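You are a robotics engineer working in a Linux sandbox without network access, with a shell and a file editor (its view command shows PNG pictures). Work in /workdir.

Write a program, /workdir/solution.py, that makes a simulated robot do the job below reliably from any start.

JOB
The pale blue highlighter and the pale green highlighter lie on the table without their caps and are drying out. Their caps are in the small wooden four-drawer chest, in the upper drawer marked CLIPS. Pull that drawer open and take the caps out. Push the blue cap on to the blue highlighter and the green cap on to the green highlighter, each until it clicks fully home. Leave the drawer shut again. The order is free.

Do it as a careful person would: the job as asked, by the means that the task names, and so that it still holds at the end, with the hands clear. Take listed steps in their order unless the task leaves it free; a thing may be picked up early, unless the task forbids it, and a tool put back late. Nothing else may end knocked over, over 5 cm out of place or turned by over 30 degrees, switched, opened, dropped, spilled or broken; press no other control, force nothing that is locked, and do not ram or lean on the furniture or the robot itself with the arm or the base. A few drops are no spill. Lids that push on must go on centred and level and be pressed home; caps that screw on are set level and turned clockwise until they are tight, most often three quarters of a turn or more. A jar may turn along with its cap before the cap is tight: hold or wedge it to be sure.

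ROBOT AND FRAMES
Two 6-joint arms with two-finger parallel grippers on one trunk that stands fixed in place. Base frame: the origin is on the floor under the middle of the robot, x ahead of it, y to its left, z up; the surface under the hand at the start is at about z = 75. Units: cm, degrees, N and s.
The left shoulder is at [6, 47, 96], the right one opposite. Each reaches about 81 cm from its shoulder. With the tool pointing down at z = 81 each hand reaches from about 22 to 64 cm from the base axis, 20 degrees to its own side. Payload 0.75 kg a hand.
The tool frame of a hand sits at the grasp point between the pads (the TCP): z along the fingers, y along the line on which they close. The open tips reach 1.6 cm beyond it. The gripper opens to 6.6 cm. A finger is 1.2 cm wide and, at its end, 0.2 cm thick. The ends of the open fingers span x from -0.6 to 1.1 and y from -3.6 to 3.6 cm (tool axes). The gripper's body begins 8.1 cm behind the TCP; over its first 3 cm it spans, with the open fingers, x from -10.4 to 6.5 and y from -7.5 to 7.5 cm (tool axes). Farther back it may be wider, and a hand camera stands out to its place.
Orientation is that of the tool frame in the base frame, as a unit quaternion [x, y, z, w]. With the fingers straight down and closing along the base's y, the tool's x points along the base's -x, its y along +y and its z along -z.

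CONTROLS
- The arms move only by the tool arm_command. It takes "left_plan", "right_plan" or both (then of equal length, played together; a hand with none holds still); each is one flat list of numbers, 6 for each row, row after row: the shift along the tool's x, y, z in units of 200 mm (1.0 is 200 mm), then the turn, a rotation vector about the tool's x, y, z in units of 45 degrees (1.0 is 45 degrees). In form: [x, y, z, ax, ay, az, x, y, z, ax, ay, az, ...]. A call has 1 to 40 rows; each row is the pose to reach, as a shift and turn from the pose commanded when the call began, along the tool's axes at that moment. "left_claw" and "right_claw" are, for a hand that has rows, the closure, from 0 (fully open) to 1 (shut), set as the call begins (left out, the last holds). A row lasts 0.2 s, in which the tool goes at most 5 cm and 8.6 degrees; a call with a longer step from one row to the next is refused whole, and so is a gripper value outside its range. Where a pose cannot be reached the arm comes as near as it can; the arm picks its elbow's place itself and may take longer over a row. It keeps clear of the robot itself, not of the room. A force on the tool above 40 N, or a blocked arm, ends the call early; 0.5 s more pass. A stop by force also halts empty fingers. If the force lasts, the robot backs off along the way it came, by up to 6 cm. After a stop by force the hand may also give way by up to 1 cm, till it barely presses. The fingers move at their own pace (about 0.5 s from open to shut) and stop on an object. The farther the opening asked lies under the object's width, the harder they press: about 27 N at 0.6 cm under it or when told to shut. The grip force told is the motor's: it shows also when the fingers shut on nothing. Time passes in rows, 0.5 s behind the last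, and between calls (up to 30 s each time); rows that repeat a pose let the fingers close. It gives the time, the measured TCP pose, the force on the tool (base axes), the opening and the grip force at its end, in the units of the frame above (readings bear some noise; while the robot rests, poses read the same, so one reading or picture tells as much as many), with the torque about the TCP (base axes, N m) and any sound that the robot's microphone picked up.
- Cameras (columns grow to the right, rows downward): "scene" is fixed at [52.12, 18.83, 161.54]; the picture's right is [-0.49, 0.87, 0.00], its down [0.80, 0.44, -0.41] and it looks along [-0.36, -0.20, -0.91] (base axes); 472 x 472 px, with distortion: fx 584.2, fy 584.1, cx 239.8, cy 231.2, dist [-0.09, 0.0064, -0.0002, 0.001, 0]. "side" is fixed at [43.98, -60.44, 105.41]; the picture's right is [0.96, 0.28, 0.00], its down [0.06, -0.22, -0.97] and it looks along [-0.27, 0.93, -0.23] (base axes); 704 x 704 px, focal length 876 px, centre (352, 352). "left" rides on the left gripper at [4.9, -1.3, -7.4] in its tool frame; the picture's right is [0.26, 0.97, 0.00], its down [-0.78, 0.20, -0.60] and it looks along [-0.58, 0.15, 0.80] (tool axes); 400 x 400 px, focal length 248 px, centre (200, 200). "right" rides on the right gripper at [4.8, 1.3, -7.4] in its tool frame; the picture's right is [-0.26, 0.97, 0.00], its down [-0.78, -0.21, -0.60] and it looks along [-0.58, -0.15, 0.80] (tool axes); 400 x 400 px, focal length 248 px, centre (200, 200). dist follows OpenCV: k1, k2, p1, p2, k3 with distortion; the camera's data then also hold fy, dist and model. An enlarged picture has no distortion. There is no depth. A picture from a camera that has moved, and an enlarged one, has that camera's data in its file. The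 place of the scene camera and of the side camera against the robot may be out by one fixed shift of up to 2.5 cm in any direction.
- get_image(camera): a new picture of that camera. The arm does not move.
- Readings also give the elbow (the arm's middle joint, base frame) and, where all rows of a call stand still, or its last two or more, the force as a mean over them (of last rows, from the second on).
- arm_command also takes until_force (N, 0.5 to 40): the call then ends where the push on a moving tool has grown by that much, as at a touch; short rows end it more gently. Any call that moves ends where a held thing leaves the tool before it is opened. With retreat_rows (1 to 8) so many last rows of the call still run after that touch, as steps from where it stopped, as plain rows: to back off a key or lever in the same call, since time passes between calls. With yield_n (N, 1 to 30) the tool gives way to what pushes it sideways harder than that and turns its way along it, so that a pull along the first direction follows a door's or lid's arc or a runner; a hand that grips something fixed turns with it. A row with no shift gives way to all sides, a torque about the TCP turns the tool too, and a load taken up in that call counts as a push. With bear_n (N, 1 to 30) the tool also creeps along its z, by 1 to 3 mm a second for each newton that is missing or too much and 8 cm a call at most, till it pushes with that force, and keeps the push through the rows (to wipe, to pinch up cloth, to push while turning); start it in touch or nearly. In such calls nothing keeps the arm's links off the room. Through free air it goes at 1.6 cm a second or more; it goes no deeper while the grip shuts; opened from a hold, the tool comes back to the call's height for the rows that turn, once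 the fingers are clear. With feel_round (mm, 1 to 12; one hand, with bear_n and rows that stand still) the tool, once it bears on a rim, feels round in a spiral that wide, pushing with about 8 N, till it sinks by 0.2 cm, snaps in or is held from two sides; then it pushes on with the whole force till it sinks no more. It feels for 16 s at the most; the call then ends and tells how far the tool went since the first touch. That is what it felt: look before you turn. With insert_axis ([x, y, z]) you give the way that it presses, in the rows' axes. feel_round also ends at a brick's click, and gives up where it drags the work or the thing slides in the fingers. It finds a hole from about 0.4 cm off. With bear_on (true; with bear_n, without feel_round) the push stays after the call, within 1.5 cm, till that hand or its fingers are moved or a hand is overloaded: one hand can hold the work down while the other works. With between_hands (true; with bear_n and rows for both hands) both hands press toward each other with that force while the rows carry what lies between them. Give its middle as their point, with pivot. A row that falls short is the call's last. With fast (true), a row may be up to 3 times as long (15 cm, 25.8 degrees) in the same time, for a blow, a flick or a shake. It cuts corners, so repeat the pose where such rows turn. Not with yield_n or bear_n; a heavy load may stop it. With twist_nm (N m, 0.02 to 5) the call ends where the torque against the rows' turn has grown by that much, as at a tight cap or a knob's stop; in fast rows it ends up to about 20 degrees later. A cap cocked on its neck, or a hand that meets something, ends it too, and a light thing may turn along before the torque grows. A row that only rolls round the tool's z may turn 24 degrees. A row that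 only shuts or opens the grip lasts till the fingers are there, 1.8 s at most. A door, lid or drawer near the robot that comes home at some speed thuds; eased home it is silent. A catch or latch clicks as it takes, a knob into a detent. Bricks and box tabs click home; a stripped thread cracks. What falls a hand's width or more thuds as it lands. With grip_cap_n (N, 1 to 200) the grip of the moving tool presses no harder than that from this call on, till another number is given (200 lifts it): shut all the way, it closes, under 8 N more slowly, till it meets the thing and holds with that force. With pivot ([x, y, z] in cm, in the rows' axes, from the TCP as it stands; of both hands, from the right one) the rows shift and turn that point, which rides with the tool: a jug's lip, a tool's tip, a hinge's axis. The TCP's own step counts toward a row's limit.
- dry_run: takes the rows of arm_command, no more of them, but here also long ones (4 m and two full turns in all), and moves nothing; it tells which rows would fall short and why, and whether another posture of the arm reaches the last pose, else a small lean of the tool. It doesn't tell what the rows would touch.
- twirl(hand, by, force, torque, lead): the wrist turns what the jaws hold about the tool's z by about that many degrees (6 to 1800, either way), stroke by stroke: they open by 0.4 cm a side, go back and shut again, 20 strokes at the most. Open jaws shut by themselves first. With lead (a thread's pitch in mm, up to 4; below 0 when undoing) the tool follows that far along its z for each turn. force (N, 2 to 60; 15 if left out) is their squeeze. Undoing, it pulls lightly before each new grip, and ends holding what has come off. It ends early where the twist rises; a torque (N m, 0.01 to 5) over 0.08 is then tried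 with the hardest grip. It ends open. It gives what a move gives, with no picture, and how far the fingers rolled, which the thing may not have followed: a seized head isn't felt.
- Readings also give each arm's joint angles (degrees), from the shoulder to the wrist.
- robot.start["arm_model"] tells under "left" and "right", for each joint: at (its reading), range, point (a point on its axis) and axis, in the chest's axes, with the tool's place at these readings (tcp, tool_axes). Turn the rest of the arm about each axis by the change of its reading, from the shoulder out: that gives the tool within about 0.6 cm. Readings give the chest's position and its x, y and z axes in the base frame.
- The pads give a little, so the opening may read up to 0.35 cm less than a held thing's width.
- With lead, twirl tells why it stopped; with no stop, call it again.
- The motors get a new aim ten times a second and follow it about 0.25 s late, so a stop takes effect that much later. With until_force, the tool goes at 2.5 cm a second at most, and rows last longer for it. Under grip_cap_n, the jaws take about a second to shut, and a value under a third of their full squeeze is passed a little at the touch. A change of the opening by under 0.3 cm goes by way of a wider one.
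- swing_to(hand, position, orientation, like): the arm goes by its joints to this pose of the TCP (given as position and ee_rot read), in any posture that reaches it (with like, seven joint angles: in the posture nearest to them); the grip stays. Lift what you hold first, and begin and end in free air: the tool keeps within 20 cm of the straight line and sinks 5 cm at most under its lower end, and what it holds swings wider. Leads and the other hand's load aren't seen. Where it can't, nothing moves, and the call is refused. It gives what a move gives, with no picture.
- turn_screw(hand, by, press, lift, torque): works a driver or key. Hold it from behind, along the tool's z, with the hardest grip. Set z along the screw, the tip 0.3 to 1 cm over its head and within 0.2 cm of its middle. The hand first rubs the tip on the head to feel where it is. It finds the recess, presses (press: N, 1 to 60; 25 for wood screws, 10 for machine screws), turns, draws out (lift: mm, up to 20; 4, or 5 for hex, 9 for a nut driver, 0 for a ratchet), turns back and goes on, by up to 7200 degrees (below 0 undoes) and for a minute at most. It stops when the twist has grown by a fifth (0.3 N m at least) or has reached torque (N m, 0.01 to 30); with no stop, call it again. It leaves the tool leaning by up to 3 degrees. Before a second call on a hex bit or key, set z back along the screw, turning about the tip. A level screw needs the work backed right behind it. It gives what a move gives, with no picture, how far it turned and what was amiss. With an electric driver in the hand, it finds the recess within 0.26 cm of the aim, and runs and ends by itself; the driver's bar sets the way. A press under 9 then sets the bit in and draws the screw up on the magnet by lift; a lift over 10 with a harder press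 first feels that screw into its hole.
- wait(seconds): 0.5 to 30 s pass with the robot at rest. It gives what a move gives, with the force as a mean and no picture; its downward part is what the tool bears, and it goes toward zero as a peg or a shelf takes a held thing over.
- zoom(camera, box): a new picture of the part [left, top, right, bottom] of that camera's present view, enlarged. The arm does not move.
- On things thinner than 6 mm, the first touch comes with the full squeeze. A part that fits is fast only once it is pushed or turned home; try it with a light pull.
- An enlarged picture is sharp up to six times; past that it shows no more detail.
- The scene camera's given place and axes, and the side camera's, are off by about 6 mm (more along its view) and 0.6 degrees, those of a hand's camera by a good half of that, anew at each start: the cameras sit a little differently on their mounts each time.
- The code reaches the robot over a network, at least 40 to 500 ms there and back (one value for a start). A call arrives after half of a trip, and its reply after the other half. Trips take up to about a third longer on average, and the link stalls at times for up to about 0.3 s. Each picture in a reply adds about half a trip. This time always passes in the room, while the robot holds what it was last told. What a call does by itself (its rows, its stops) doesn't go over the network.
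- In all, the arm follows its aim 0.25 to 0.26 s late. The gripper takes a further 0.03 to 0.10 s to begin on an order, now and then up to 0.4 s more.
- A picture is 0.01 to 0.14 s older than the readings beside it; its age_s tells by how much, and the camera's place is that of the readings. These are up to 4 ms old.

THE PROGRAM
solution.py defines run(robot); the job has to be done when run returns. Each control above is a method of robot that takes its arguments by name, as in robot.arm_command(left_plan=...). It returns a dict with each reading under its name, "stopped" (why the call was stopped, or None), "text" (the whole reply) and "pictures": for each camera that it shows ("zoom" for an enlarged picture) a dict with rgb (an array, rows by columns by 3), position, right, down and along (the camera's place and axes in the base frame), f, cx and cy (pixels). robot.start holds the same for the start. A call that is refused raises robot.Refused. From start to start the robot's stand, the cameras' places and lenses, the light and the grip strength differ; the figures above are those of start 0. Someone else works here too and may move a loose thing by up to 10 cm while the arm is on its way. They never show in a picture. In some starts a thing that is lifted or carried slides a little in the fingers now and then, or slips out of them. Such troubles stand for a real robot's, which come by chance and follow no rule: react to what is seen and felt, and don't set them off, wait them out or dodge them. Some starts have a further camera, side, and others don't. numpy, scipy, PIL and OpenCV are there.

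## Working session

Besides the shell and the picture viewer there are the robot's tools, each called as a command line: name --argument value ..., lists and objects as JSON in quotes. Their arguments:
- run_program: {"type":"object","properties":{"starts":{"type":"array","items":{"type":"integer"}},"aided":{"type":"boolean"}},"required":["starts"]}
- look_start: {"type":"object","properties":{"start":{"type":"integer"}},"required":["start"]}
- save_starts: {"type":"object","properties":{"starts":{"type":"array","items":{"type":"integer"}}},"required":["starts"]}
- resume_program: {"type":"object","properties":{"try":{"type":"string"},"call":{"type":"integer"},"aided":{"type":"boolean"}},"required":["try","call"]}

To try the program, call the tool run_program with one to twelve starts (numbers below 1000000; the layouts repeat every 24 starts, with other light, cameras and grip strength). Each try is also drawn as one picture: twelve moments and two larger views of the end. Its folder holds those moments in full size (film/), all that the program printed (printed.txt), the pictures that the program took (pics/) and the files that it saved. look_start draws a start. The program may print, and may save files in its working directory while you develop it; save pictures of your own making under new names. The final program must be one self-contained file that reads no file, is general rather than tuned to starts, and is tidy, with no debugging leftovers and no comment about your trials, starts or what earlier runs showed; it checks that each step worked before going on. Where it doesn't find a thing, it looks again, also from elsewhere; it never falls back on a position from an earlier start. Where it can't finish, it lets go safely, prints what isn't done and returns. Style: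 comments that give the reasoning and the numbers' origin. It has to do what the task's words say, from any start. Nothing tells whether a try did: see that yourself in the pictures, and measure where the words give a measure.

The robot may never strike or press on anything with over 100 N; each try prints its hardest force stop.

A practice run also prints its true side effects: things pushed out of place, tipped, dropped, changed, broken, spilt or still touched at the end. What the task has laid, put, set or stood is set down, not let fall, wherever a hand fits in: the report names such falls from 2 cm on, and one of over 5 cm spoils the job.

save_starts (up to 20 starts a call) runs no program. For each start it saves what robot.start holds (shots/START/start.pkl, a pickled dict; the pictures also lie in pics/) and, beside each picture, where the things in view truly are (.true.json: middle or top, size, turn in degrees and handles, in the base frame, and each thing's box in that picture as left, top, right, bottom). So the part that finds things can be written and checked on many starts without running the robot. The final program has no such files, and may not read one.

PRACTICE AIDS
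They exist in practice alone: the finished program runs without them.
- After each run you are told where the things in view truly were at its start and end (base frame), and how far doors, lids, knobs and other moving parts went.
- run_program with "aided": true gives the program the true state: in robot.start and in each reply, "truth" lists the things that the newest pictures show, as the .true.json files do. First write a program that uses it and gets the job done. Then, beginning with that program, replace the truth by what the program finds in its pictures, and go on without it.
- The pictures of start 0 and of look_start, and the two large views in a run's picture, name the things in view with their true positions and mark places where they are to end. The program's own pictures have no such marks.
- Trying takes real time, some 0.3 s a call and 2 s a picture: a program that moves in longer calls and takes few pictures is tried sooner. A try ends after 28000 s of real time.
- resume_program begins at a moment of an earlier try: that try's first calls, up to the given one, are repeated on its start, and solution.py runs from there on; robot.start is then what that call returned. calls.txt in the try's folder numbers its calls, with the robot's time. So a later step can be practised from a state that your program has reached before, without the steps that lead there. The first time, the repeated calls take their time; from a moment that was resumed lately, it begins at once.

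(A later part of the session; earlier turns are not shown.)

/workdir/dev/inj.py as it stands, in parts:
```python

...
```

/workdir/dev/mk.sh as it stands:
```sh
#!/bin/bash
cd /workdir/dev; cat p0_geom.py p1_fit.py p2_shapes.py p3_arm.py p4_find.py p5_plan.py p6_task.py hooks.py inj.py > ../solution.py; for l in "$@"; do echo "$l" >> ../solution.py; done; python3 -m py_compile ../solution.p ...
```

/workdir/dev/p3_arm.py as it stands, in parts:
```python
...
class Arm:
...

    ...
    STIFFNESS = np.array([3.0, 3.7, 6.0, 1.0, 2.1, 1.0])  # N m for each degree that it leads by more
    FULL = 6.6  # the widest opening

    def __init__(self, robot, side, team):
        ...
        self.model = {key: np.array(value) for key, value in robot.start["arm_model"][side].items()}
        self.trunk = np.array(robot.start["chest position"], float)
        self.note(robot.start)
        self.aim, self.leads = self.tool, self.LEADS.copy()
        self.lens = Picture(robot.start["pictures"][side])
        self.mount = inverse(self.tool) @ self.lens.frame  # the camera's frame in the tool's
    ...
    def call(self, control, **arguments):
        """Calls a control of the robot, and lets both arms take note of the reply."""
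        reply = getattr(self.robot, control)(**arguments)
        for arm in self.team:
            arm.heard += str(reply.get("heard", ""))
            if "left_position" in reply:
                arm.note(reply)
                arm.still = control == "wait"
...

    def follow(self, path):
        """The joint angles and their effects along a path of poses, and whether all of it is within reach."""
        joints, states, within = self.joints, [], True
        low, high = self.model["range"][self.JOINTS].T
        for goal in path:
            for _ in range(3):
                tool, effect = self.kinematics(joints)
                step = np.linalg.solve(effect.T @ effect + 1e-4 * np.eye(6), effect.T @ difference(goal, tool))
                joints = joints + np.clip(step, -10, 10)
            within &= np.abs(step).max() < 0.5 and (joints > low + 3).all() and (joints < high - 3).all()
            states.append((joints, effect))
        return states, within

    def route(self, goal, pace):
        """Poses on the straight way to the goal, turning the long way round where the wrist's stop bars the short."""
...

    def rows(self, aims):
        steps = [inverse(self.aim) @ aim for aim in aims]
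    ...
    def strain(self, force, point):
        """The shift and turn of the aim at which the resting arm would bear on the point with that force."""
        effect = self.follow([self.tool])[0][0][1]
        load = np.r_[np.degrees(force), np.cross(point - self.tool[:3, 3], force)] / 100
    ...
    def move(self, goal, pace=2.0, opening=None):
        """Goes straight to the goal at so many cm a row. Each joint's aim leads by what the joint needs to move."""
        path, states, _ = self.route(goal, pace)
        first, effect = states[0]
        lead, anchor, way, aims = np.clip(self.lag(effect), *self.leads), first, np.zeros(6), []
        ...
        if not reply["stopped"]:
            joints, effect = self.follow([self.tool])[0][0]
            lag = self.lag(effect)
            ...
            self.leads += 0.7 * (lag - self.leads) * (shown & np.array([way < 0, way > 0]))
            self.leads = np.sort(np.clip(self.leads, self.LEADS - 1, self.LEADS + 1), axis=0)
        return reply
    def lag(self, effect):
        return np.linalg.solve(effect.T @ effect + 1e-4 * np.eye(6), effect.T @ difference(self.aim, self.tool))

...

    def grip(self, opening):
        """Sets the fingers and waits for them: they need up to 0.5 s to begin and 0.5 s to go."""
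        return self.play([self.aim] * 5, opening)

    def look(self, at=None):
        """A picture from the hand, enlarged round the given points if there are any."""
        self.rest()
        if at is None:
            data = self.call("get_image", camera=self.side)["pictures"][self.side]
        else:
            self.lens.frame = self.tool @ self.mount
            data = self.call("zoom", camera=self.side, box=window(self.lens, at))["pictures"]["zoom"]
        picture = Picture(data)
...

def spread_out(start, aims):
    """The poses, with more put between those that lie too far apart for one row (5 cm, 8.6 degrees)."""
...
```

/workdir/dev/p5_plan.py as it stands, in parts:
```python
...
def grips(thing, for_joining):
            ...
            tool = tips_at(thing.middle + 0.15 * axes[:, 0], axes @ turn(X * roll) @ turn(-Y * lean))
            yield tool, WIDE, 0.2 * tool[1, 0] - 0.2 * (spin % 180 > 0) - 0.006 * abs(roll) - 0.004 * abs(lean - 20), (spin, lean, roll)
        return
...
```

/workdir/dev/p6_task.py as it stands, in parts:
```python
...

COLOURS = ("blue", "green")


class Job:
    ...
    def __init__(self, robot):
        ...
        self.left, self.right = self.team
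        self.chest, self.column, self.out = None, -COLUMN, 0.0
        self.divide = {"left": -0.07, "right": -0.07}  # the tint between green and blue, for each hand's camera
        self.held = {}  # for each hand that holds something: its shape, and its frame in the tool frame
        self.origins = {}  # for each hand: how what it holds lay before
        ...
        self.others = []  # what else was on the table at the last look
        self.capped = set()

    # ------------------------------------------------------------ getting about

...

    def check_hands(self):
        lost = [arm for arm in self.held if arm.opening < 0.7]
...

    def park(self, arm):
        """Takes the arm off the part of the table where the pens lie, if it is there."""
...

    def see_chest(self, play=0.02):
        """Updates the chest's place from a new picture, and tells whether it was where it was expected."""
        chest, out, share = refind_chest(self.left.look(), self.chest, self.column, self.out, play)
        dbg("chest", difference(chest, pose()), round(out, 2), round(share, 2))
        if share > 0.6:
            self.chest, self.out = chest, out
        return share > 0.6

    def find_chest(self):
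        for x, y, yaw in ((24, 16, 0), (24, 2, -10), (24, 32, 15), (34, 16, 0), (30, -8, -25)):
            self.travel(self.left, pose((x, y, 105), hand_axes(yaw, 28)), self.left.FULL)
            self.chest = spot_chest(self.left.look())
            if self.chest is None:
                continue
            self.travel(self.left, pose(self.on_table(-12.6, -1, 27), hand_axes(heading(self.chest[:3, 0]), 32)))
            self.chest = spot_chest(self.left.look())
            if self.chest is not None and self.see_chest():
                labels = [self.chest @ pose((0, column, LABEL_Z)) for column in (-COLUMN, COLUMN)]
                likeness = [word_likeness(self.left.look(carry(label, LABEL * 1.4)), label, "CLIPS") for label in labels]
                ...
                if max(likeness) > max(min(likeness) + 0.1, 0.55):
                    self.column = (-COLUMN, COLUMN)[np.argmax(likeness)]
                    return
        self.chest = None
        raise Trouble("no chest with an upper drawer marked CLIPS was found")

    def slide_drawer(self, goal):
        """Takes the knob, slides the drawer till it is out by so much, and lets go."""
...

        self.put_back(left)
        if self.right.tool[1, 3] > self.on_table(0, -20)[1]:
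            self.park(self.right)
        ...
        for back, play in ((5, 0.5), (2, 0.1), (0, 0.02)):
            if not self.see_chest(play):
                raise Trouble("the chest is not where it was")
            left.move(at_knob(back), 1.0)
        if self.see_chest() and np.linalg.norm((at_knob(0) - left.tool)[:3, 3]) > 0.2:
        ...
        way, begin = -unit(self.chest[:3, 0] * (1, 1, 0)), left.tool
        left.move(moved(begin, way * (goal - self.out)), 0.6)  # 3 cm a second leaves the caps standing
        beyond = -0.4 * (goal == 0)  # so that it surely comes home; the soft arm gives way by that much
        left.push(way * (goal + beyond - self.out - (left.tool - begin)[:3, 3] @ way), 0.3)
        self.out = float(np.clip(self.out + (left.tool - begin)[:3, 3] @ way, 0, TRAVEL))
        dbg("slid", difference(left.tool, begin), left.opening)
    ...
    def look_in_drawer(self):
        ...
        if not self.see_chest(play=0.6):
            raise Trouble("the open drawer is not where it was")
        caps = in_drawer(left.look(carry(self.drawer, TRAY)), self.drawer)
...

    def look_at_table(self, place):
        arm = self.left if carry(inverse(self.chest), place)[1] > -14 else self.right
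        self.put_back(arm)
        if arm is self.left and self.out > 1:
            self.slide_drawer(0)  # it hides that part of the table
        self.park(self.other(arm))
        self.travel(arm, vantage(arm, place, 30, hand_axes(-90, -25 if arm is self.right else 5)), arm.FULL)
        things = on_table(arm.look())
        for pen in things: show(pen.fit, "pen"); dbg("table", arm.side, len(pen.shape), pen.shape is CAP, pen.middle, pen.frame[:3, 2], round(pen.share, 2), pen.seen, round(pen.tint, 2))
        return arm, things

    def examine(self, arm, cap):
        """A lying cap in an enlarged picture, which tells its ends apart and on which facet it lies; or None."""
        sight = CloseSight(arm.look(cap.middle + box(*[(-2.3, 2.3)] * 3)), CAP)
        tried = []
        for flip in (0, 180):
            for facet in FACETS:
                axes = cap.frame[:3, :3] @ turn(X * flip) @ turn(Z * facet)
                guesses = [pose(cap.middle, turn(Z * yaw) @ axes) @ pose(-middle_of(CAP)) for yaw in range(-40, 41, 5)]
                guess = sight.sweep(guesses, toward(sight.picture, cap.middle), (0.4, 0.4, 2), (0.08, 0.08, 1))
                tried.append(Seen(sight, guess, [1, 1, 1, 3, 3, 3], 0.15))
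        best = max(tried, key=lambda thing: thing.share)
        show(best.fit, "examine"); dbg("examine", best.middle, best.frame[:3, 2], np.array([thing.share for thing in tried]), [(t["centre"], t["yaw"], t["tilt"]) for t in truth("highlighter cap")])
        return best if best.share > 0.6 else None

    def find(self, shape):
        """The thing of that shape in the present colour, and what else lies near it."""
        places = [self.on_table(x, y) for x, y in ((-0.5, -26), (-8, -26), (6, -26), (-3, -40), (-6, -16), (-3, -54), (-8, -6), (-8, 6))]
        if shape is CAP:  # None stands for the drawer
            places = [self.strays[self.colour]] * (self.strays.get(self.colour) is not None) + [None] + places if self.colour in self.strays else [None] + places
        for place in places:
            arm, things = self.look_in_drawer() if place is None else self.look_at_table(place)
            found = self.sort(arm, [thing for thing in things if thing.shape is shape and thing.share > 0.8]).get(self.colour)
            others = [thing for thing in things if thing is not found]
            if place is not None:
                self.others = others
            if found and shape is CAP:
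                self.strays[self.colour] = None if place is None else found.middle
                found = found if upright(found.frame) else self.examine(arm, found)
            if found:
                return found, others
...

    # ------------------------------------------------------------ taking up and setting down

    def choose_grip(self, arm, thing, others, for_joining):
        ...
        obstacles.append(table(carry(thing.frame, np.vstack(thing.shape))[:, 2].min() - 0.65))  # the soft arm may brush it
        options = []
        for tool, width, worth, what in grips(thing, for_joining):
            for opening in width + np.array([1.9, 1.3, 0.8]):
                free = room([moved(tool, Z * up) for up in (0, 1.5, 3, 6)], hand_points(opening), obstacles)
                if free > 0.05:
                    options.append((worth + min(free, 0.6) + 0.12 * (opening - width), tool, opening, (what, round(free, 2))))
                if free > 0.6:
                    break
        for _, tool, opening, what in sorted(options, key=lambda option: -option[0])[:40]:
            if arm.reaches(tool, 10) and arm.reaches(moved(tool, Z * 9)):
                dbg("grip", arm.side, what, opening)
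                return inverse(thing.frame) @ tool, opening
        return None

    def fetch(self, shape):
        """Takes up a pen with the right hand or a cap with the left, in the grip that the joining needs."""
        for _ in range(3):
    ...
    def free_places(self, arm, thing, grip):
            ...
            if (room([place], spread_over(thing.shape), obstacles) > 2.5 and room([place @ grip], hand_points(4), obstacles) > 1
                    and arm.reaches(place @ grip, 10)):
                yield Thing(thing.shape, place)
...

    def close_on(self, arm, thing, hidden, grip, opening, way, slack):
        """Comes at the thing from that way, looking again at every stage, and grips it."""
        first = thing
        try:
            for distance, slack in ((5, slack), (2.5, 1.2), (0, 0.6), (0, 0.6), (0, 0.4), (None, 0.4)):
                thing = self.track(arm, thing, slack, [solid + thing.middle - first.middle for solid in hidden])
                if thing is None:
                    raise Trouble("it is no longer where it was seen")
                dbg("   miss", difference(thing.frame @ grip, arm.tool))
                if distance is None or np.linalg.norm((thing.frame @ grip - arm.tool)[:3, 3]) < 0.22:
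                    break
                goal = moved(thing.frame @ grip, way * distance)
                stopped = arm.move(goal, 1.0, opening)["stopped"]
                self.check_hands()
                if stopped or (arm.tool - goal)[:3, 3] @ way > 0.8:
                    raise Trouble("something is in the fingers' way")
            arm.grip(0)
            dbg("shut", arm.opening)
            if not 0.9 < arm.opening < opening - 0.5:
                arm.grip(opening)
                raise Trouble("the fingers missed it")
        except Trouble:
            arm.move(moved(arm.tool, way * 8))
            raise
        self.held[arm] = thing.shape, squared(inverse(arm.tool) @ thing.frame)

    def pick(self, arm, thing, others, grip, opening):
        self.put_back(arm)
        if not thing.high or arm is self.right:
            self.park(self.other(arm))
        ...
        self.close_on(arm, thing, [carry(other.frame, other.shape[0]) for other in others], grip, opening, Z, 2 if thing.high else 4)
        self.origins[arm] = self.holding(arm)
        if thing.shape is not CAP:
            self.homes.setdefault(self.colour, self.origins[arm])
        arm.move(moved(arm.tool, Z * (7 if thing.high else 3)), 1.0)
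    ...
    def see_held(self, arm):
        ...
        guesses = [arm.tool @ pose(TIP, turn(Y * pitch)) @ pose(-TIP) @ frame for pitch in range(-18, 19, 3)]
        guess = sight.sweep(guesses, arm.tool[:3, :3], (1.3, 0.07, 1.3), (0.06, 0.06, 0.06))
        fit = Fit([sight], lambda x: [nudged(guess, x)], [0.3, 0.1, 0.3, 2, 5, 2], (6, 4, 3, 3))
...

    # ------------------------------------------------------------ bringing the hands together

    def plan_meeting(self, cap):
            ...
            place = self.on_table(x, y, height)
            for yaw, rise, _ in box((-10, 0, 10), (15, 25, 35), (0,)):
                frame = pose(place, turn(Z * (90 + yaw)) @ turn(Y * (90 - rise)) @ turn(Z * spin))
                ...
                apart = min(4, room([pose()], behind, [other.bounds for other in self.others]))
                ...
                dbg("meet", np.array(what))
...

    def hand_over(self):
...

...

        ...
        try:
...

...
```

```bash
cd /workdir/dev; cp p6_task.py old_p6_c.py; python3 - <<'E'
def sub(s,a,b,n=1):
    assert s.count(a)>=1,a
    assert n==0 or s.count(a)==n,(a,s.count(a))
    return s.replace(a,b)
def between(s,a,b,new):
    i=s.index(a); j=s.index(b,i); return s[:i]+new+s[j:]
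p='p3_arm.py'; s=open(p).read()
s=sub(s,'''    FULL = 6.6  # the widest opening
''','''    SPARE = np.array([15, 15, 33, 15, 15, 22])  # degrees that each joint may need for a correction of 5 cm and 10 degrees
    FULL = 6.6  # the widest opening
''')
s=sub(s,'''        self.trunk = np.array(robot.start["chest position"], float)
''','''        self.trunk = np.array(robot.start["chest position"], float)
        # The robot stops 5 degrees short of a joint's end and keeps the elbow bent by 15; the aim leads by 2 more.
        self.limits = self.model["range"][self.JOINTS].T + np.array([[7, 7, 19, 7, 7, 7], [-7] * 6])
''')
s=sub(s,'''        reply = getattr(self.robot, control)(**arguments)
''','''        try:
            reply = getattr(self.robot, control)(**arguments)
        except self.robot.Refused as refusal:
            raise Trouble(f"the robot refused a call ({refusal})") from refusal
''')
s=sub(s,'''        low, high = self.model["range"][self.JOINTS].T
''','')
s=sub(s,'''within &= np.abs(step).max() < 0.5 and (joints > low + 3).all() and (joints < high - 3).all()''',
'''within &= np.abs(step).max() < 0.5 and (goal is self.tool or self.spare(joints) > 0)''')
s=between(s,"    def route(","    def rows(",'''    def spare(self, joints):
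        """How far the joints are from their limits, as a share of what a large correction may need."""
        return np.min(np.array([joints - self.limits[0], self.limits[1] - joints]) / self.SPARE)

    def route(self, goal, pace):
        """Poses on the straight way to the goal, turning the long way round where the wrist's stop bars the short,
        and the joints' states there; or None."""
        shift, short = np.split(difference(goal, self.tool), 2)
        size = np.linalg.norm(short)
        for rotation in [short] + ([short * (1 - 360 / size)] if size > 45 else []):
            count = int(np.ceil(max(np.linalg.norm(shift) / pace, np.linalg.norm(rotation) / 6, 1)))
            path = [moved(self.tool, shift * share, rotation * share) for share in np.linspace(0, 1, count + 1)]
            states = self.follow(path)
            spares = np.array([self.spare(joints) for joints, _ in states])
            if (spares > min(spares[0] - 0.02, 0)).all() and np.abs(difference(goal, self.kinematics(states[-1][0])[0])).max() < 0.5:
                return path, states
        return None

    def reaches(self, goal, spare=0.0):
        """Whether the arm gets there with that much to spare; and with the wrist bent, or it would move coarsely."""
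        route = self.route(goal, 5.0)
        return route is not None and min(self.spare(route[1][-1][0]), abs(route[1][-1][0][4]) / 30) > spare

''')
s=between(s,"    def follow(","    def spare(",'''    def follow(self, path):
        """The joint angles, and their effects on the tool, along a path of poses."""
        joints, states = self.joints, []
        for goal in path:
            for _ in range(3):
                tool, effect = self.kinematics(joints)
                joints = joints + np.clip(joint_turns(effect, difference(goal, tool)), -10, 10)
            states.append((joints, effect))
        return states

''')
s=sub(s,"self.follow([self.tool])[0][0][1]","self.follow([self.tool])[0][1]")
s=sub(s,"joints, effect = self.follow([self.tool])[0][0]","joints, effect = self.follow([self.tool])[0]")
s=sub(s,'''        path, states, _ = self.route(goal, pace)
''','''        route = self.route(goal, pace)
        if route is None:  # the robot would silently aim at the nearest pose instead, and all later rows would be off
            raise Trouble(f"a pose is out of the {self.side} arm's reach")
        path, states = route
''')
s=sub(s,"return np.linalg.solve(effect.T @ effect + 1e-4 * np.eye(6), effect.T @ difference(self.aim, self.tool))","return joint_turns(effect, difference(self.aim, self.tool))")
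s=sub(s,"np.clip(self.leads, self.LEADS - 1, self.LEADS + 1)","np.clip(self.leads, self.LEADS - 1.5, self.LEADS + 1.5)")
s=sub(s,'''    def grip(self, opening):
        """Sets the fingers and waits for them: they need up to 0.5 s to begin and 0.5 s to go."""
        return self.play([self.aim] * 5, opening)
''','''    def grip(self, opening):
        """Sets the fingers and waits for them: they need up to 0.5 s to begin and 0.5 s to go."""
        if self.play([self.aim] * 5, opening)["stopped"]:  # a stop halts them, and friction alone can set one off
            self.play([self.aim] * 5, opening)

    def relax(self):
        """Makes the robot aim where the hand is. Rows count from the aim, so this clears any error in our record of it."""
        here, self.leads = self.tool, self.LEADS.copy()
        self.call("swing_to", hand=self.side, position=here[:3, 3].tolist(), like=np.insert(self.joints, 2, 0).tolist(),
                  orientation=Rotation.from_matrix(here[:3, :3]).as_quat().tolist())
        self.aim = here
''')
s=sub(s,'''def spread_out(''','''def joint_turns(effect, motion):
    return np.linalg.solve(effect.T @ effect + 1e-4 * np.eye(6), effect.T @ motion)


def spread_out(''')
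open(p,'w').write(s)

p='p5_plan.py'; s=open(p).read()
s=sub(s,"yield tool, WIDE, 0.2 * tool[1, 0]","yield tool, THIN if spin % 180 else WIDE, 0.2 * tool[1, 0]")
open(p,'w').write(s)

p='p6_task.py'; s=open(p).read()
s=sub(s,'''        self.chest, self.column, self.out = None, -COLUMN, 0.0
''','''        self.chest, self.column, self.out = None, -COLUMN, 0.0
        self.views = []  # poses of the left hand, newest first, each with where the chest was read from there
''')
s=sub(s,'''        self.capped = set()
''','''        self.capped = set()
        self.setbacks, self.chance = 0, np.random.default_rng(1)
''')
s=between(s,"    def check_hands(","    def park(",'''    def whim(self):
        """A little chance for the choice among near equals, so that what has failed is not just done over again."""
        return min(self.setbacks, 3) * self.chance.random()

    def check_hands(self):
        lost = [arm for arm in self.held if arm.opening < 0.7]
        for arm in lost:
            if self.held.pop(arm)[0] is CAP:
                x, y, _ = carry(inverse(self.drawer), arm.tool[:3, 3])
                self.strays[self.colour] = None if x > -1 and abs(y) < 7 else arm.tool[:3, 3] * (1, 1, 0) + Z * TABLE
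        if lost:
            raise Trouble(f"it slipped out of the {lost[0].side} hand")

    def travel(self, arm, goal, opening=None):
        """Goes to the goal, over the top if the straight way passes anything more closely than its ends do."""
        points = hand_points(max(arm.opening, opening or 0))
        if arm in self.held:
            points = np.vstack([points, carry(self.held[arm][1], np.vstack(self.held[arm][0]))])
        obstacles = self.obstacles() + [table(TABLE)] + hand_boxes(self.other(arm).tool)
        needed = min(3.0, room([arm.tool, goal], points, obstacles) - 0.3)
        ways = []
        for height in min(arm.tool[2, 3], goal[2, 3]) + np.array([0, 4, 8, 12, 16, 20]):
            stops = [arm.tool] + [moved(end, Z * (height - end[2, 3])) if end[2, 3] < height else end for end in (arm.tool, goal)] + [goal]
            if all(arm.route(stop, 5.0) for stop in stops[1:]):
                path = [moved(a, *np.split(difference(b, a) * share, 2)) for a, b in zip(stops, stops[1:]) for share in np.linspace(0, 1, 9)]
                ways.append((room(path, points, obstacles), stops))
                if ways[-1][0] > needed:
                    break
        free, stops = max(ways, key=lambda way: way[0], default=(-np.inf, None))
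        dbg("   travel", arm.side, round(needed, 1), [round(way[0], 1) for way in ways])
        if free < min(needed, 0):
            raise Trouble(f"there is no free way for the {arm.side} arm")
        for stop in [stop for before, stop in zip(stops, stops[1:]) if stop is not before]:
            stopped = arm.move(stop, 2.5, opening)["stopped"]
            self.check_hands()
            if stopped:
                raise Trouble(f"the {arm.side} arm was stopped on its way")
            opening = None

''')
s=between(s,"    def see_chest(","    def find_chest(",'''    def see_chest(self, play=0.02):
        """Updates the chest's place from a new picture, and tells whether it was near where it was expected."""
        picture, tool = self.left.look(), self.left.tool
        _, chest = min(self.views, key=lambda view: np.linalg.norm(difference(view[0], tool) / (1, 1, 1, 5, 5, 5)) // 3, default=(None, self.chest))
        chest, out, share = refind_chest(picture, chest, self.column, self.out, play)
        dbg("chest", difference(chest, pose()), round(out, 2), round(share, 2))
        if share > 0.7:
            self.chest, self.out = chest, out
            self.views.insert(0, (tool, chest))
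        return share > 0.7

    def lose_chest(self):
        self.left.move(self.left.tool @ pose(-Z * 4))
        self.views = []
        raise Trouble("the chest is not where it was")

''')
s=sub(s,'''        for x, y, yaw in ((24, 16, 0), (24, 2, -10), (24, 32, 15), (34, 16, 0), (30, -8, -25)):
            self.travel(self.left, pose((x, y, 105), hand_axes(yaw, 28)), self.left.FULL)
            self.chest = spot_chest(self.left.look())
            if self.chest is None:
                continue
            self.travel(self.left, pose(self.on_table(-12.6, -1, 27), hand_axes(heading(self.chest[:3, 0]), 32)))
            self.chest = spot_chest(self.left.look())
            if self.chest is not None and self.see_chest():
''','''        for x, y, yaw in ((24, 16, 0), (24, 2, -10), (24, 32, 15), (34, 16, 0), (28, -4, -25)):
            self.travel(self.left, pose((x, y, 105), hand_axes(yaw, 28)), self.left.FULL)
            self.chest, self.views = spot_chest(self.left.look()), []
            if self.chest is None:
                continue
            self.travel(self.left, pose(self.on_table(-12.6, -1, 27), hand_axes(heading(self.chest[:3, 0]), 32)))
            self.chest = spot_chest(self.left.look())
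            if self.chest is not None and self.see_chest():
                if self.out > 1:
                    return
''')
s=sub(s,'''        self.chest = None
        raise Trouble("no chest''','''        self.views = []
        raise Trouble("no chest''')
s=sub(s,'''                self.column = (-COLUMN, COLUMN)[np.argmax(likeness)]
                    return
''','''                self.column = (-COLUMN, COLUMN)[np.argmax(likeness)]
                    return
''')
s=sub(s,'''        self.put_back(left)
        if self.right.tool[1, 3]''','''        if not self.views:
            self.find_chest()
        self.put_back(left)
        if self.right.tool[1, 3]''')
s=sub(s,'''            if not self.see_chest(play):
                raise Trouble("the chest is not where it was")
''','''            if not self.see_chest(play):
                self.lose_chest()
''')
s=sub(s,'''        left.move(moved(begin, way * (goal - self.out)), 0.6)  # 3 cm a second leaves the caps standing
        beyond = -0.4 * (goal == 0)  # so that it surely comes home; the soft arm gives way by that much
        left.push(way * (goal + beyond - self.out - (left.tool - begin)[:3, 3] @ way), 0.3)
''','''        near, beyond = (goal, goal) if goal else (1.0, -0.4)  # it is eased home; the soft arm gives way by 0.4 cm
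        if goal or self.out > near:
            left.move(moved(begin, way * (near - self.out)), 0.6)  # 3 cm a second leaves the caps standing
        left.push(way * (beyond - self.out - (left.tool - begin)[:3, 3] @ way), 0.2)
''')
s=sub(s,'''        if self.chest is None:
            self.find_chest()
        if self.out < TRAVEL - 1:''','''        if not self.views:
            self.find_chest()
        if self.out < TRAVEL - 1:''')
s=sub(s,'''            raise Trouble("the open drawer is not where it was")''','''            self.lose_chest()''')
s=between(s,"    def look_at_table(","    # ------------------------------------------------------------ taking up",'''    def look_at_table(self, place):
        arm = self.left if carry(inverse(self.chest), place)[1] > -14 else self.right
        goal = vantage(arm, place, 30, hand_axes(-90, -25 if arm is self.right else 5))
        if not arm.reaches(goal):
            return arm, []
        self.put_back(arm)
        if arm is self.left and self.out > 1:
            self.slide_drawer(0)  # it hides that part of the table
        self.park(self.other(arm))
        self.travel(arm, goal, arm.FULL)
        things = on_table(arm.look())
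        for pen in things: show(pen.fit, "pen"); dbg("table", arm.side, len(pen.shape), pen.shape is CAP, pen.middle, pen.frame[:3, 2], round(pen.share, 2), pen.seen, round(pen.tint, 2))
        return arm, things

    def examine(self, arm, cap):
        """A cap as an enlarged picture shows it, or None. Only its facets tell how it is turned and which end is which."""
        sight = CloseSight(arm.look(cap.middle + box(*[(-2.3, 2.3)] * 3)), CAP)
        ways, yaws = (box((0,), (0,), (0,)), range(0, 180, 6)) if upright(cap.frame) else (box((0, 180), FACETS, (0,)), range(-40, 41, 5))
        tried = []
        for flip, facet, _ in ways:
            axes = cap.frame[:3, :3] @ turn(X * flip) @ turn(Z * facet)
            guesses = [pose(cap.middle, turn(Z * yaw) @ axes) @ pose(-middle_of(CAP)) for yaw in yaws]
            guess = sight.sweep(guesses, toward(sight.picture, cap.middle), (0.35, 0.35, 1.5), (0.07, 0.07, 0.75))
            tried.append(Seen(sight, guess, [1, 1, 1, 2, 2, 5], 0.15))
        best = max(tried, key=lambda thing: thing.share)
        show(best.fit, "examine"); dbg("examine", best.middle, best.frame[:3, 2], round(heading((inverse(self.chest) @ best.frame)[:3, 0])), np.array([thing.share for thing in tried]))
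        return best if best.share > 0.6 else None

    def find(self, shape):
        """The thing of that shape in the present colour, and what else lies near it."""
        places = [self.on_table(x, y) for x, y in ((-0.5, -26), (-8, -26), (6, -26), (-3, -40), (-6, -16), (-3, -54), (-8, -6), (-8, 6))]
        if shape is CAP:  # None stands for the drawer
            stray = self.strays.get(self.colour)
            places = [None] + places if stray is None else [stray] + places[:4] + [None] + places[4:]
        for place in places:
            arm, things = self.look_in_drawer() if place is None else self.look_at_table(place)
            found = self.sort(arm, [thing for thing in things if thing.shape is shape and thing.share > 0.8]).get(self.colour)
            others = [thing for thing in things if thing is not found]
            if place is not None:
                self.others = others
            if found and shape is CAP:
                if place is not None:
                    self.strays[self.colour] = found.middle
                found = self.examine(arm, found)
            if found:
                return found, others
        raise Trouble(f"the {self.colour} {'cap' if shape is CAP else 'highlighter'} was not found")

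''')
s=between(s,"        options = []\n        for tool, width","    def fetch(",'''        options = []
        for tool, width, worth, what in grips(thing, for_joining):
            for opening in width + np.array([1.9, 1.3, 0.8]):
                free = room([moved(tool, Z * up) for up in (0, 1.5, 3, 6)], hand_points(opening), obstacles)
                if free > 0.05:
                    options.append((worth + min(free, 0.6) + 0.12 * (opening - width) + 0.05 * self.whim(), tool, width, opening, (what, round(free, 2))))
                if free > 0.6:
                    break
        for _, tool, width, opening, what in sorted(options, key=lambda option: -option[0])[:40]:
            closing = np.vstack([hand_points(gap) for gap in np.arange(width, opening, 0.4)])  # no wall may be caught
            if room([tool], closing, obstacles) > 0 and arm.reaches(tool, 0.2) and arm.reaches(moved(tool, Z * 9)):
                dbg("grip", arm.side, what, opening)
                return inverse(thing.frame) @ tool, opening
        return None

''')
s=sub(s,"arm.reaches(place @ grip, 10)","arm.reaches(place @ grip, 0.2)")
s=between(s,"    def close_on(","    def pick(",'''    def close_on(self, arm, thing, hidden, grip, opening, way, slack):
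        """Comes at the thing from that way, looking again at every stage, and grips it. Only the hand's place follows
        what is seen: turned, it would lose the room that was planned for it, and the pads square the thing anyway."""
        first = thing
        try:
            for distance, slack in ((5, slack), (2.5, 1.2), (0, 0.6), (0, 0.6), (0, 0.4), (None, 0.4)):
                thing = self.track(arm, thing, slack, [solid + thing.middle - first.middle for solid in hidden])
                if thing is None:
                    raise Trouble("it is no longer where it was seen")
                point = carry(inverse(first.frame), carry(first.frame @ grip, TIP))
                goal = moved(first.frame @ grip, carry(thing.frame, point) - carry(first.frame, point))
                dbg("   miss", difference(thing.frame @ grip, arm.tool))
                if distance is None or np.linalg.norm(carry(goal, TIP) - carry(arm.tool, TIP)) < 0.22:
                    break
                stopped = arm.move(moved(goal, way * distance), 1.0, opening)["stopped"]
                self.check_hands()
                if stopped or (arm.tool - goal)[:3, 3] @ way > distance + 0.8:
                    raise Trouble("something is in the fingers' way")
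            arm.grip(0)
            dbg("shut", arm.opening)
            if not 0.9 < arm.opening < (WIDE if opening < CAP_LENGTH else CAP_LENGTH) + 0.02:
                arm.grip(opening)
                raise Trouble("the fingers missed it")
        except Trouble:
            arm.move(moved(arm.tool, way * 8))
            raise
        self.held[arm] = thing.shape, squared(inverse(arm.tool) @ thing.frame)

''')
s=sub(s,'''        self.origins[arm] = self.holding(arm)
        if thing.shape is not CAP:
''','''        self.origins[arm] = self.holding(arm)
        if thing.shape is PEN:
''')
s=between(s,"        guess = sight.sweep(guesses, arm.tool[:3, :3]","    # ------------------------------------------------------------ bringing",'''        guesses = [self.holding(arm), sight.sweep(guesses, arm.tool[:3, :3], (1.3, 0.07, 1.3), (0.06, 0.06, 0.06))]
        same, slid = (Fit([sight], lambda x, guess=guess: [nudged(guess, x)], [0.3, 0.1, 0.3, 2, 5, 2], (6, 4, 3, 3)) for guess in guesses)
        fit = slid if slid.share[0] > same.share[0] + 0.03 else same
        show(fit, "held"); dbg("held", arm.side, difference(inverse(arm.tool) @ fit.frames[0], frame), same.share, slid.share, fit.seen)
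        if fit.share[0] > 0.6:
            self.held[arm] = shape, inverse(arm.tool) @ fit.frames[0]

''')
s=sub(s,"box((-10, 0, 10), (15, 25, 35), (0,))","box((-20, -10, 0, 10), (15, 25, 35), (0,))")
s=sub(s,"options.append((height - apart + 0.4 * abs(x + 2) + 0.05 * (abs(yaw) + abs(rise - 20)), frame,","options.append((height - apart + 0.6 * abs(x + 2) + 0.05 * (abs(yaw) + abs(rise - 20)) + 2 * self.whim(), frame,")
s=sub(s,"and self.right.reaches(right, 35) and self.left.reaches(lefts[0], 35) and self.left.reaches(lefts[1])):","and self.right.reaches(right, 0.5) and self.left.reaches(lefts[0], 1) and self.left.reaches(lefts[1], 0.5)):")
s=between(s,"    def hand_over(","    # ------------------------------------------------------------ putting the cap on",'''    def take_cap(self, gap):
        """The left hand takes a cap, as if it stood, that the right hand holds or that hangs on its pen at that gap."""
        cap = Thing(CAP, self.bridge @ self.holding(self.right) @ pose(Z * gap, self.twist))
        self.close_on(self.left, cap, self.fingers_of(self.right, self.bridge), END_GRIP, 3.4, cap.frame[:3, 2], 1.5)
        return cap.frame[:3, 2]

    def hand_over(self):
        """Passes a cap that lay on its side from the right hand to the left."""
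        left, right = self.team
        self.meet(inverse(END_GRIP), 3.4)
        axis = self.take_cap(0)
        self.origins[left] = pose(self.origins[right][:3, 3])
        del self.held[right]
        right.grip(3.0)
        left.move(moved(left.tool, axis * 6), 1.0)
        self.check_hands()

''')
s=sub(s,'''COLOURS = ("blue", "green")
''','''COLOURS = ("blue", "green")
END_GRIP = tips_at(Z * 2.15, turn(X * 180) @ turn(-Y * 20))  # on a cap, half a centimetre short of the other hand's fingers
''')
s=sub(s,"    def see_joint(self, slack):","    def see_joint(self, slack, again=True):")
s=sub(s,'''        pen, cap, self.bridge = parts(fit.x)
''','''        if fit.share[[0, 3]].min() < 0.62 and again:  # one of them has slid in its fingers
            show(fit, "joint"); dbg("TROUBLE slid?", fit.share)
            for arm in self.team:
                self.see_held(arm)
            return self.see_joint(max(slack, 1.0), False)
        if fit.share.min() < 0.4:
            show(fit, "joint"); dbg("TROUBLE lost", fit.share)
            raise Trouble("the cameras have lost sight of pen or cap")
        pen, cap, self.bridge = parts(fit.x)
''')
s=sub(s,'''        except Trouble:
            left.move(moved(left.tool, axis * 7), 1.0)
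            raise
''','''        except Trouble:
            engaged = carry(inverse(self.bridge @ right.tool @ pen), carry(left.tool @ cap, Z * 0))[2] < NOSE
            left.move(moved(left.tool, axis * 7), 1.0, None if left in self.held else 3.4)
            if engaged and right in self.held and left not in self.held:
                left.move(moved(left.tool, self.take_cap(0.8) * 7), 1.0)
            raise
''')
s=sub(s,'''        axis = (self.bridge @ self.holding(right))[:3, 2]
        try:
''','''        axis, cap, pen = (self.bridge @ self.holding(right))[:3, 2], self.held[left][1], self.held[right][1]
        try:
''')
s=sub(s,"left.move(moved(left.tool, self.take_cap(0.8) * 7), 1.0)","self.take_cap(0.8)\n                left.move(moved(left.tool, axis * 7), 1.0)")
s=s[:s.index("    def do_pen(")]+'''    def lay_back(self):
        """Lays the capped pen where it was found, and makes sure that it lies there with its cap on."""
        right, home = self.right, self.homes[self.colour]
        for _ in range(2):
            if right in self.held:
                origin = self.origins[right]  # it is to rest on the same facet as there
                self.put_down(right, pose(home[:3, 3], turn(Z * (heading(home[:3, 2]) - heading(origin[:3, 2]))) @ origin[:3, :3]))
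            try:
                pen, others = self.find(CAPPED)
            except Trouble:
                self.capped.remove(self.colour)
                self.strays[self.colour] = home[:3, 3]
                raise
            dbg("laid", pen.middle - carry(home, middle_of(CAPPED)))
            if np.linalg.norm((pen.frame - home)[:2, 3]) < 3.5 and angle(pen.frame[:3, 2], home[:3, 2]) < 20:
                return
            grip = self.choose_grip(right, pen, others, False)
            if not grip:
                return
            self.pick(right, pen, others, *grip)
        raise Trouble("the pen does not stay where it is laid")

    def do_pen(self):
        left, right = self.team
        self.check_hands()
        while self.colour not in self.capped:
            if right in self.held and self.held[right][0] is CAP:
                self.hand_over()
            elif right not in self.held and (left in self.held or self.colour not in self.strays):
                self.fetch(PEN)  # first, as a rule: it can wait low over the table, where a fall does no harm
            elif left not in self.held:
                self.fetch(CAP)
            else:
                self.join()
        self.lay_back()

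    def free_hands(self):
        for arm in self.team:
            self.put_back(arm)

    def shut_drawer(self):
        if self.out > 0.3 or not self.views:
            self.slide_drawer(0)

    def persist(self, tries, step):
        """Whether the step worked out within so many tries. Each try begins from how things are then."""
        for self.setbacks in range(tries):
            try:
                if self.setbacks:
                    for arm in self.team:
                        arm.relax()
                step()
                return True
            except Trouble as trouble:
                dbg("TROUBLE", trouble, [t["centre"] + [t["yaw"], t["tilt"]] for t in truth("highlighter") + truth("highlighter cap")])
                print(f"Setback: {trouble}.")
        return False

    def do(self):
        """Does the job, and returns what is left undone."""
        if self.persist(3, self.prepare) and self.persist(4, self.open_drawer):
            for self.colour in COLOURS:
                if not self.persist(10, self.do_pen) and not self.persist(3, self.free_hands):
                    break
        undone = [f"the {colour} highlighter is not capped" for colour in COLOURS if colour not in self.capped]
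        if self.held:
            undone.append("no place was found to set down what is held")
        if self.out > 0.3 and not self.persist(4, self.shut_drawer):
            undone.append("the drawer is not shut")
        return undone


def run(robot):
    undone = Job(robot).do()
    print("Not done: " + "; ".join(undone) + "." if undone else "Both caps are on and the drawer is shut.")
'''
open(p,'w').write(s)
E
sed -i 's/q,eff=A.follow(\[A.tool\])\[0\]\[0\]/q,eff=A.follow([A.tool])[0]/' t15.py t25.py
cd ..; dev/mk.sh
cat > dev/t29.py <<'E'
from rp import *
import glob,re,time
G=globals()
for d in sorted(glob.glob('/workdir/runs/'+sys.argv[1])):
    run_=d.split('/')[-1]; j,rb,log=setup(G,run_); out=[]
    for m in list(re.finditer(r'\[(\d+) t=\d+\] meet (.*)',open(d+'/dbg.txt').read()))[:2]:
        n=int(m.group(1)); rb.seek(n); j.others=[]
        G['dbg']=lambda *a: out.append(m.group(2)+' -> '+str(a[1]))
        t=time.time()
        try:
            f,tw=j.plan_meeting(j.held[j.left][1])
            out[-1]+=' %s %.1fs'%(np.round(j.left.route(f@pose(Z*2,tw)@inverse(j.held[j.left][1]),5)[1][-1][0]),time.time()-t)
        except Trouble as e: out.append(str(e))
    print(d[-11:],' '.join('\n   '.join(out).split(' ')).replace('  ',' '))
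E
cd dev; python3 t29.py '022_*'
```

```text
1683 ../solution.py
/022_start1 [ -1. -22. 23.  0. 35.  4.] -> [ -4. -31. 20. -10. 35.  4.] [ 57. 34. 71. 44. 44. 114.] 1.9s
  [ -1. -31. 20.  0. 35.  4.] -> [ -1. -31. 17.  0. 35.  4.] [ 63. 31. 75.  8. 32. 109.] 1.2s
022_start10 [-10. -22. 15.  0. 35.  4.] -> [ -7. -22. 15. 10. 35.  4.] [ 51. 13. 107. 39. 30. 120.] 1.2s
  [-10. -31. 11. 10. 35.  4.] -> [ -7. -22. 13. 10. 35.  4.] [ 53. 16. 102. 22. 35. 138.] 0.9s
022_start11 [ -7. -31. 11. 10. 35.  4.] -> [ -7. -31. 13.  0. 35.  4.] [ 66. 36. 71. 18. 44. 146.] 0.8s
  [ -7.  -31.  11.  10.  35.   2.82] -> [ -7. -31. 17.  0. 25.  4.] [ 65. 30. 76. 25. 40. 139.] 2.6s
/022_start5 [-10. -22. 15.  0. 35.  4.] -> [ -7. -22. 15. 10. 35.  4.] [ 50. 12. 108. 37. 32. 120.] 1.3s
  [-10. -31. 15.  0. 35.  4.] -> [-10. -31. 13.  0. 35.  4.] [ 58. 24. 95. 38. 33. 119.] 1.1s
/022_start6 [ -4. -28. 17. 10. 35.  4.] -> [ -4. -22. 17. 10. 35.  4.] [ 60. 15. 99. 26. 32. 140.] 1.4s
  [ -7.  -31.  13.  10.  35.   3.94] -> [ -7. -31. 15.  0. 35.  4.] [ 66. 32. 74. 18. 43. 145.] 1.4s
/022_start7 [ -7. -22. 13. 10. 35.  4.] -> [ -7. -22. 13. 10. 35.  4.] [ 55. 27. 87. 24. 36. 137.] 0.9s
  [-10. -31. 11.  0. 35.  4.] -> [-10. -31. 11.  0. 35.  4.] [ 61. 43. 61. 19. 50. 141.] 0.7s
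/022_start8 [-10. -31. 11. 10. 35.  4.] -> [-10. -22. 13.  0. 35.  4.] [ 63. 34. 73. 15. 49. 146.] 1.7s
  [-10. -31. 11.  0. 35.  4.] -> [-10. -22. 13.  0. 35.  4.] [ 63. 33. 76. 19. 46. 145.] 0.9s
/022_start9 [-10. -31. 13.  0. 35.  4.] -> [ -4. -22. 15. 10. 35.  4.] [ 56. 20. 95. 28. 33. 135.] 0.9s
  [ -7. -31. 13. 10. 35.  4.] -> [ -7. -31. 13.  0. 35.  4.] [ 62. 38. 68. 22. 46. 138.] 0.7s
```

```bash
cd /workdir/dev; python3 - <<'E'
def between(s,a,b,new):
    i=s.index(a); j=s.index(b,i); return s[:i]+new+s[j:]
p='p6_task.py'; s=open(p).read()
s=between(s,"    def find_chest(","    def slide_drawer(",'''    def spot(self, place):
        """Looks for the chest from that place, and tells whether it shows."""
        self.travel(self.left, place, self.left.FULL)
        chest = spot_chest(self.left.look())
        if chest is not None:
            self.chest, self.views = chest, []
        return chest is not None

    def find_chest(self):
        for x, y, yaw in ((24, 16, 0), (24, 2, -10), (24, 32, 15), (34, 16, 0), (28, -4, -25)):
            if (self.spot(pose((x, y, 105), hand_axes(yaw, 28)))
                    and self.spot(pose(self.on_table(-12.6, -1, 27), hand_axes(heading(self.chest[:3, 0]), 32))) and self.see_chest()):
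                if self.out > 1:  # its label was read before it was opened
                    return
                labels = [self.chest @ pose((0, column, LABEL_Z)) for column in (-COLUMN, COLUMN)]
                likeness = [word_likeness(self.left.look(carry(label, LABEL * 1.4)), label, "CLIPS") for label in labels]
                dbg("CLIPS", np.array(likeness))
                if max(likeness) > max(min(likeness) + 0.1, 0.55):
                    self.column = (-COLUMN, COLUMN)[np.argmax(likeness)]
                    return
            self.views = []
        raise Trouble("no chest with an upper drawer marked CLIPS was found")

''')
s=s.replace('''        if not self.views:
            self.find_chest()
        self.put_back(left)
''','''        self.put_back(left)
        if not self.views:
            self.find_chest()
''')
open(p,'w').write(s)
E
cd ..; dev/mk.sh
```

```text
1686 ../solution.py
```

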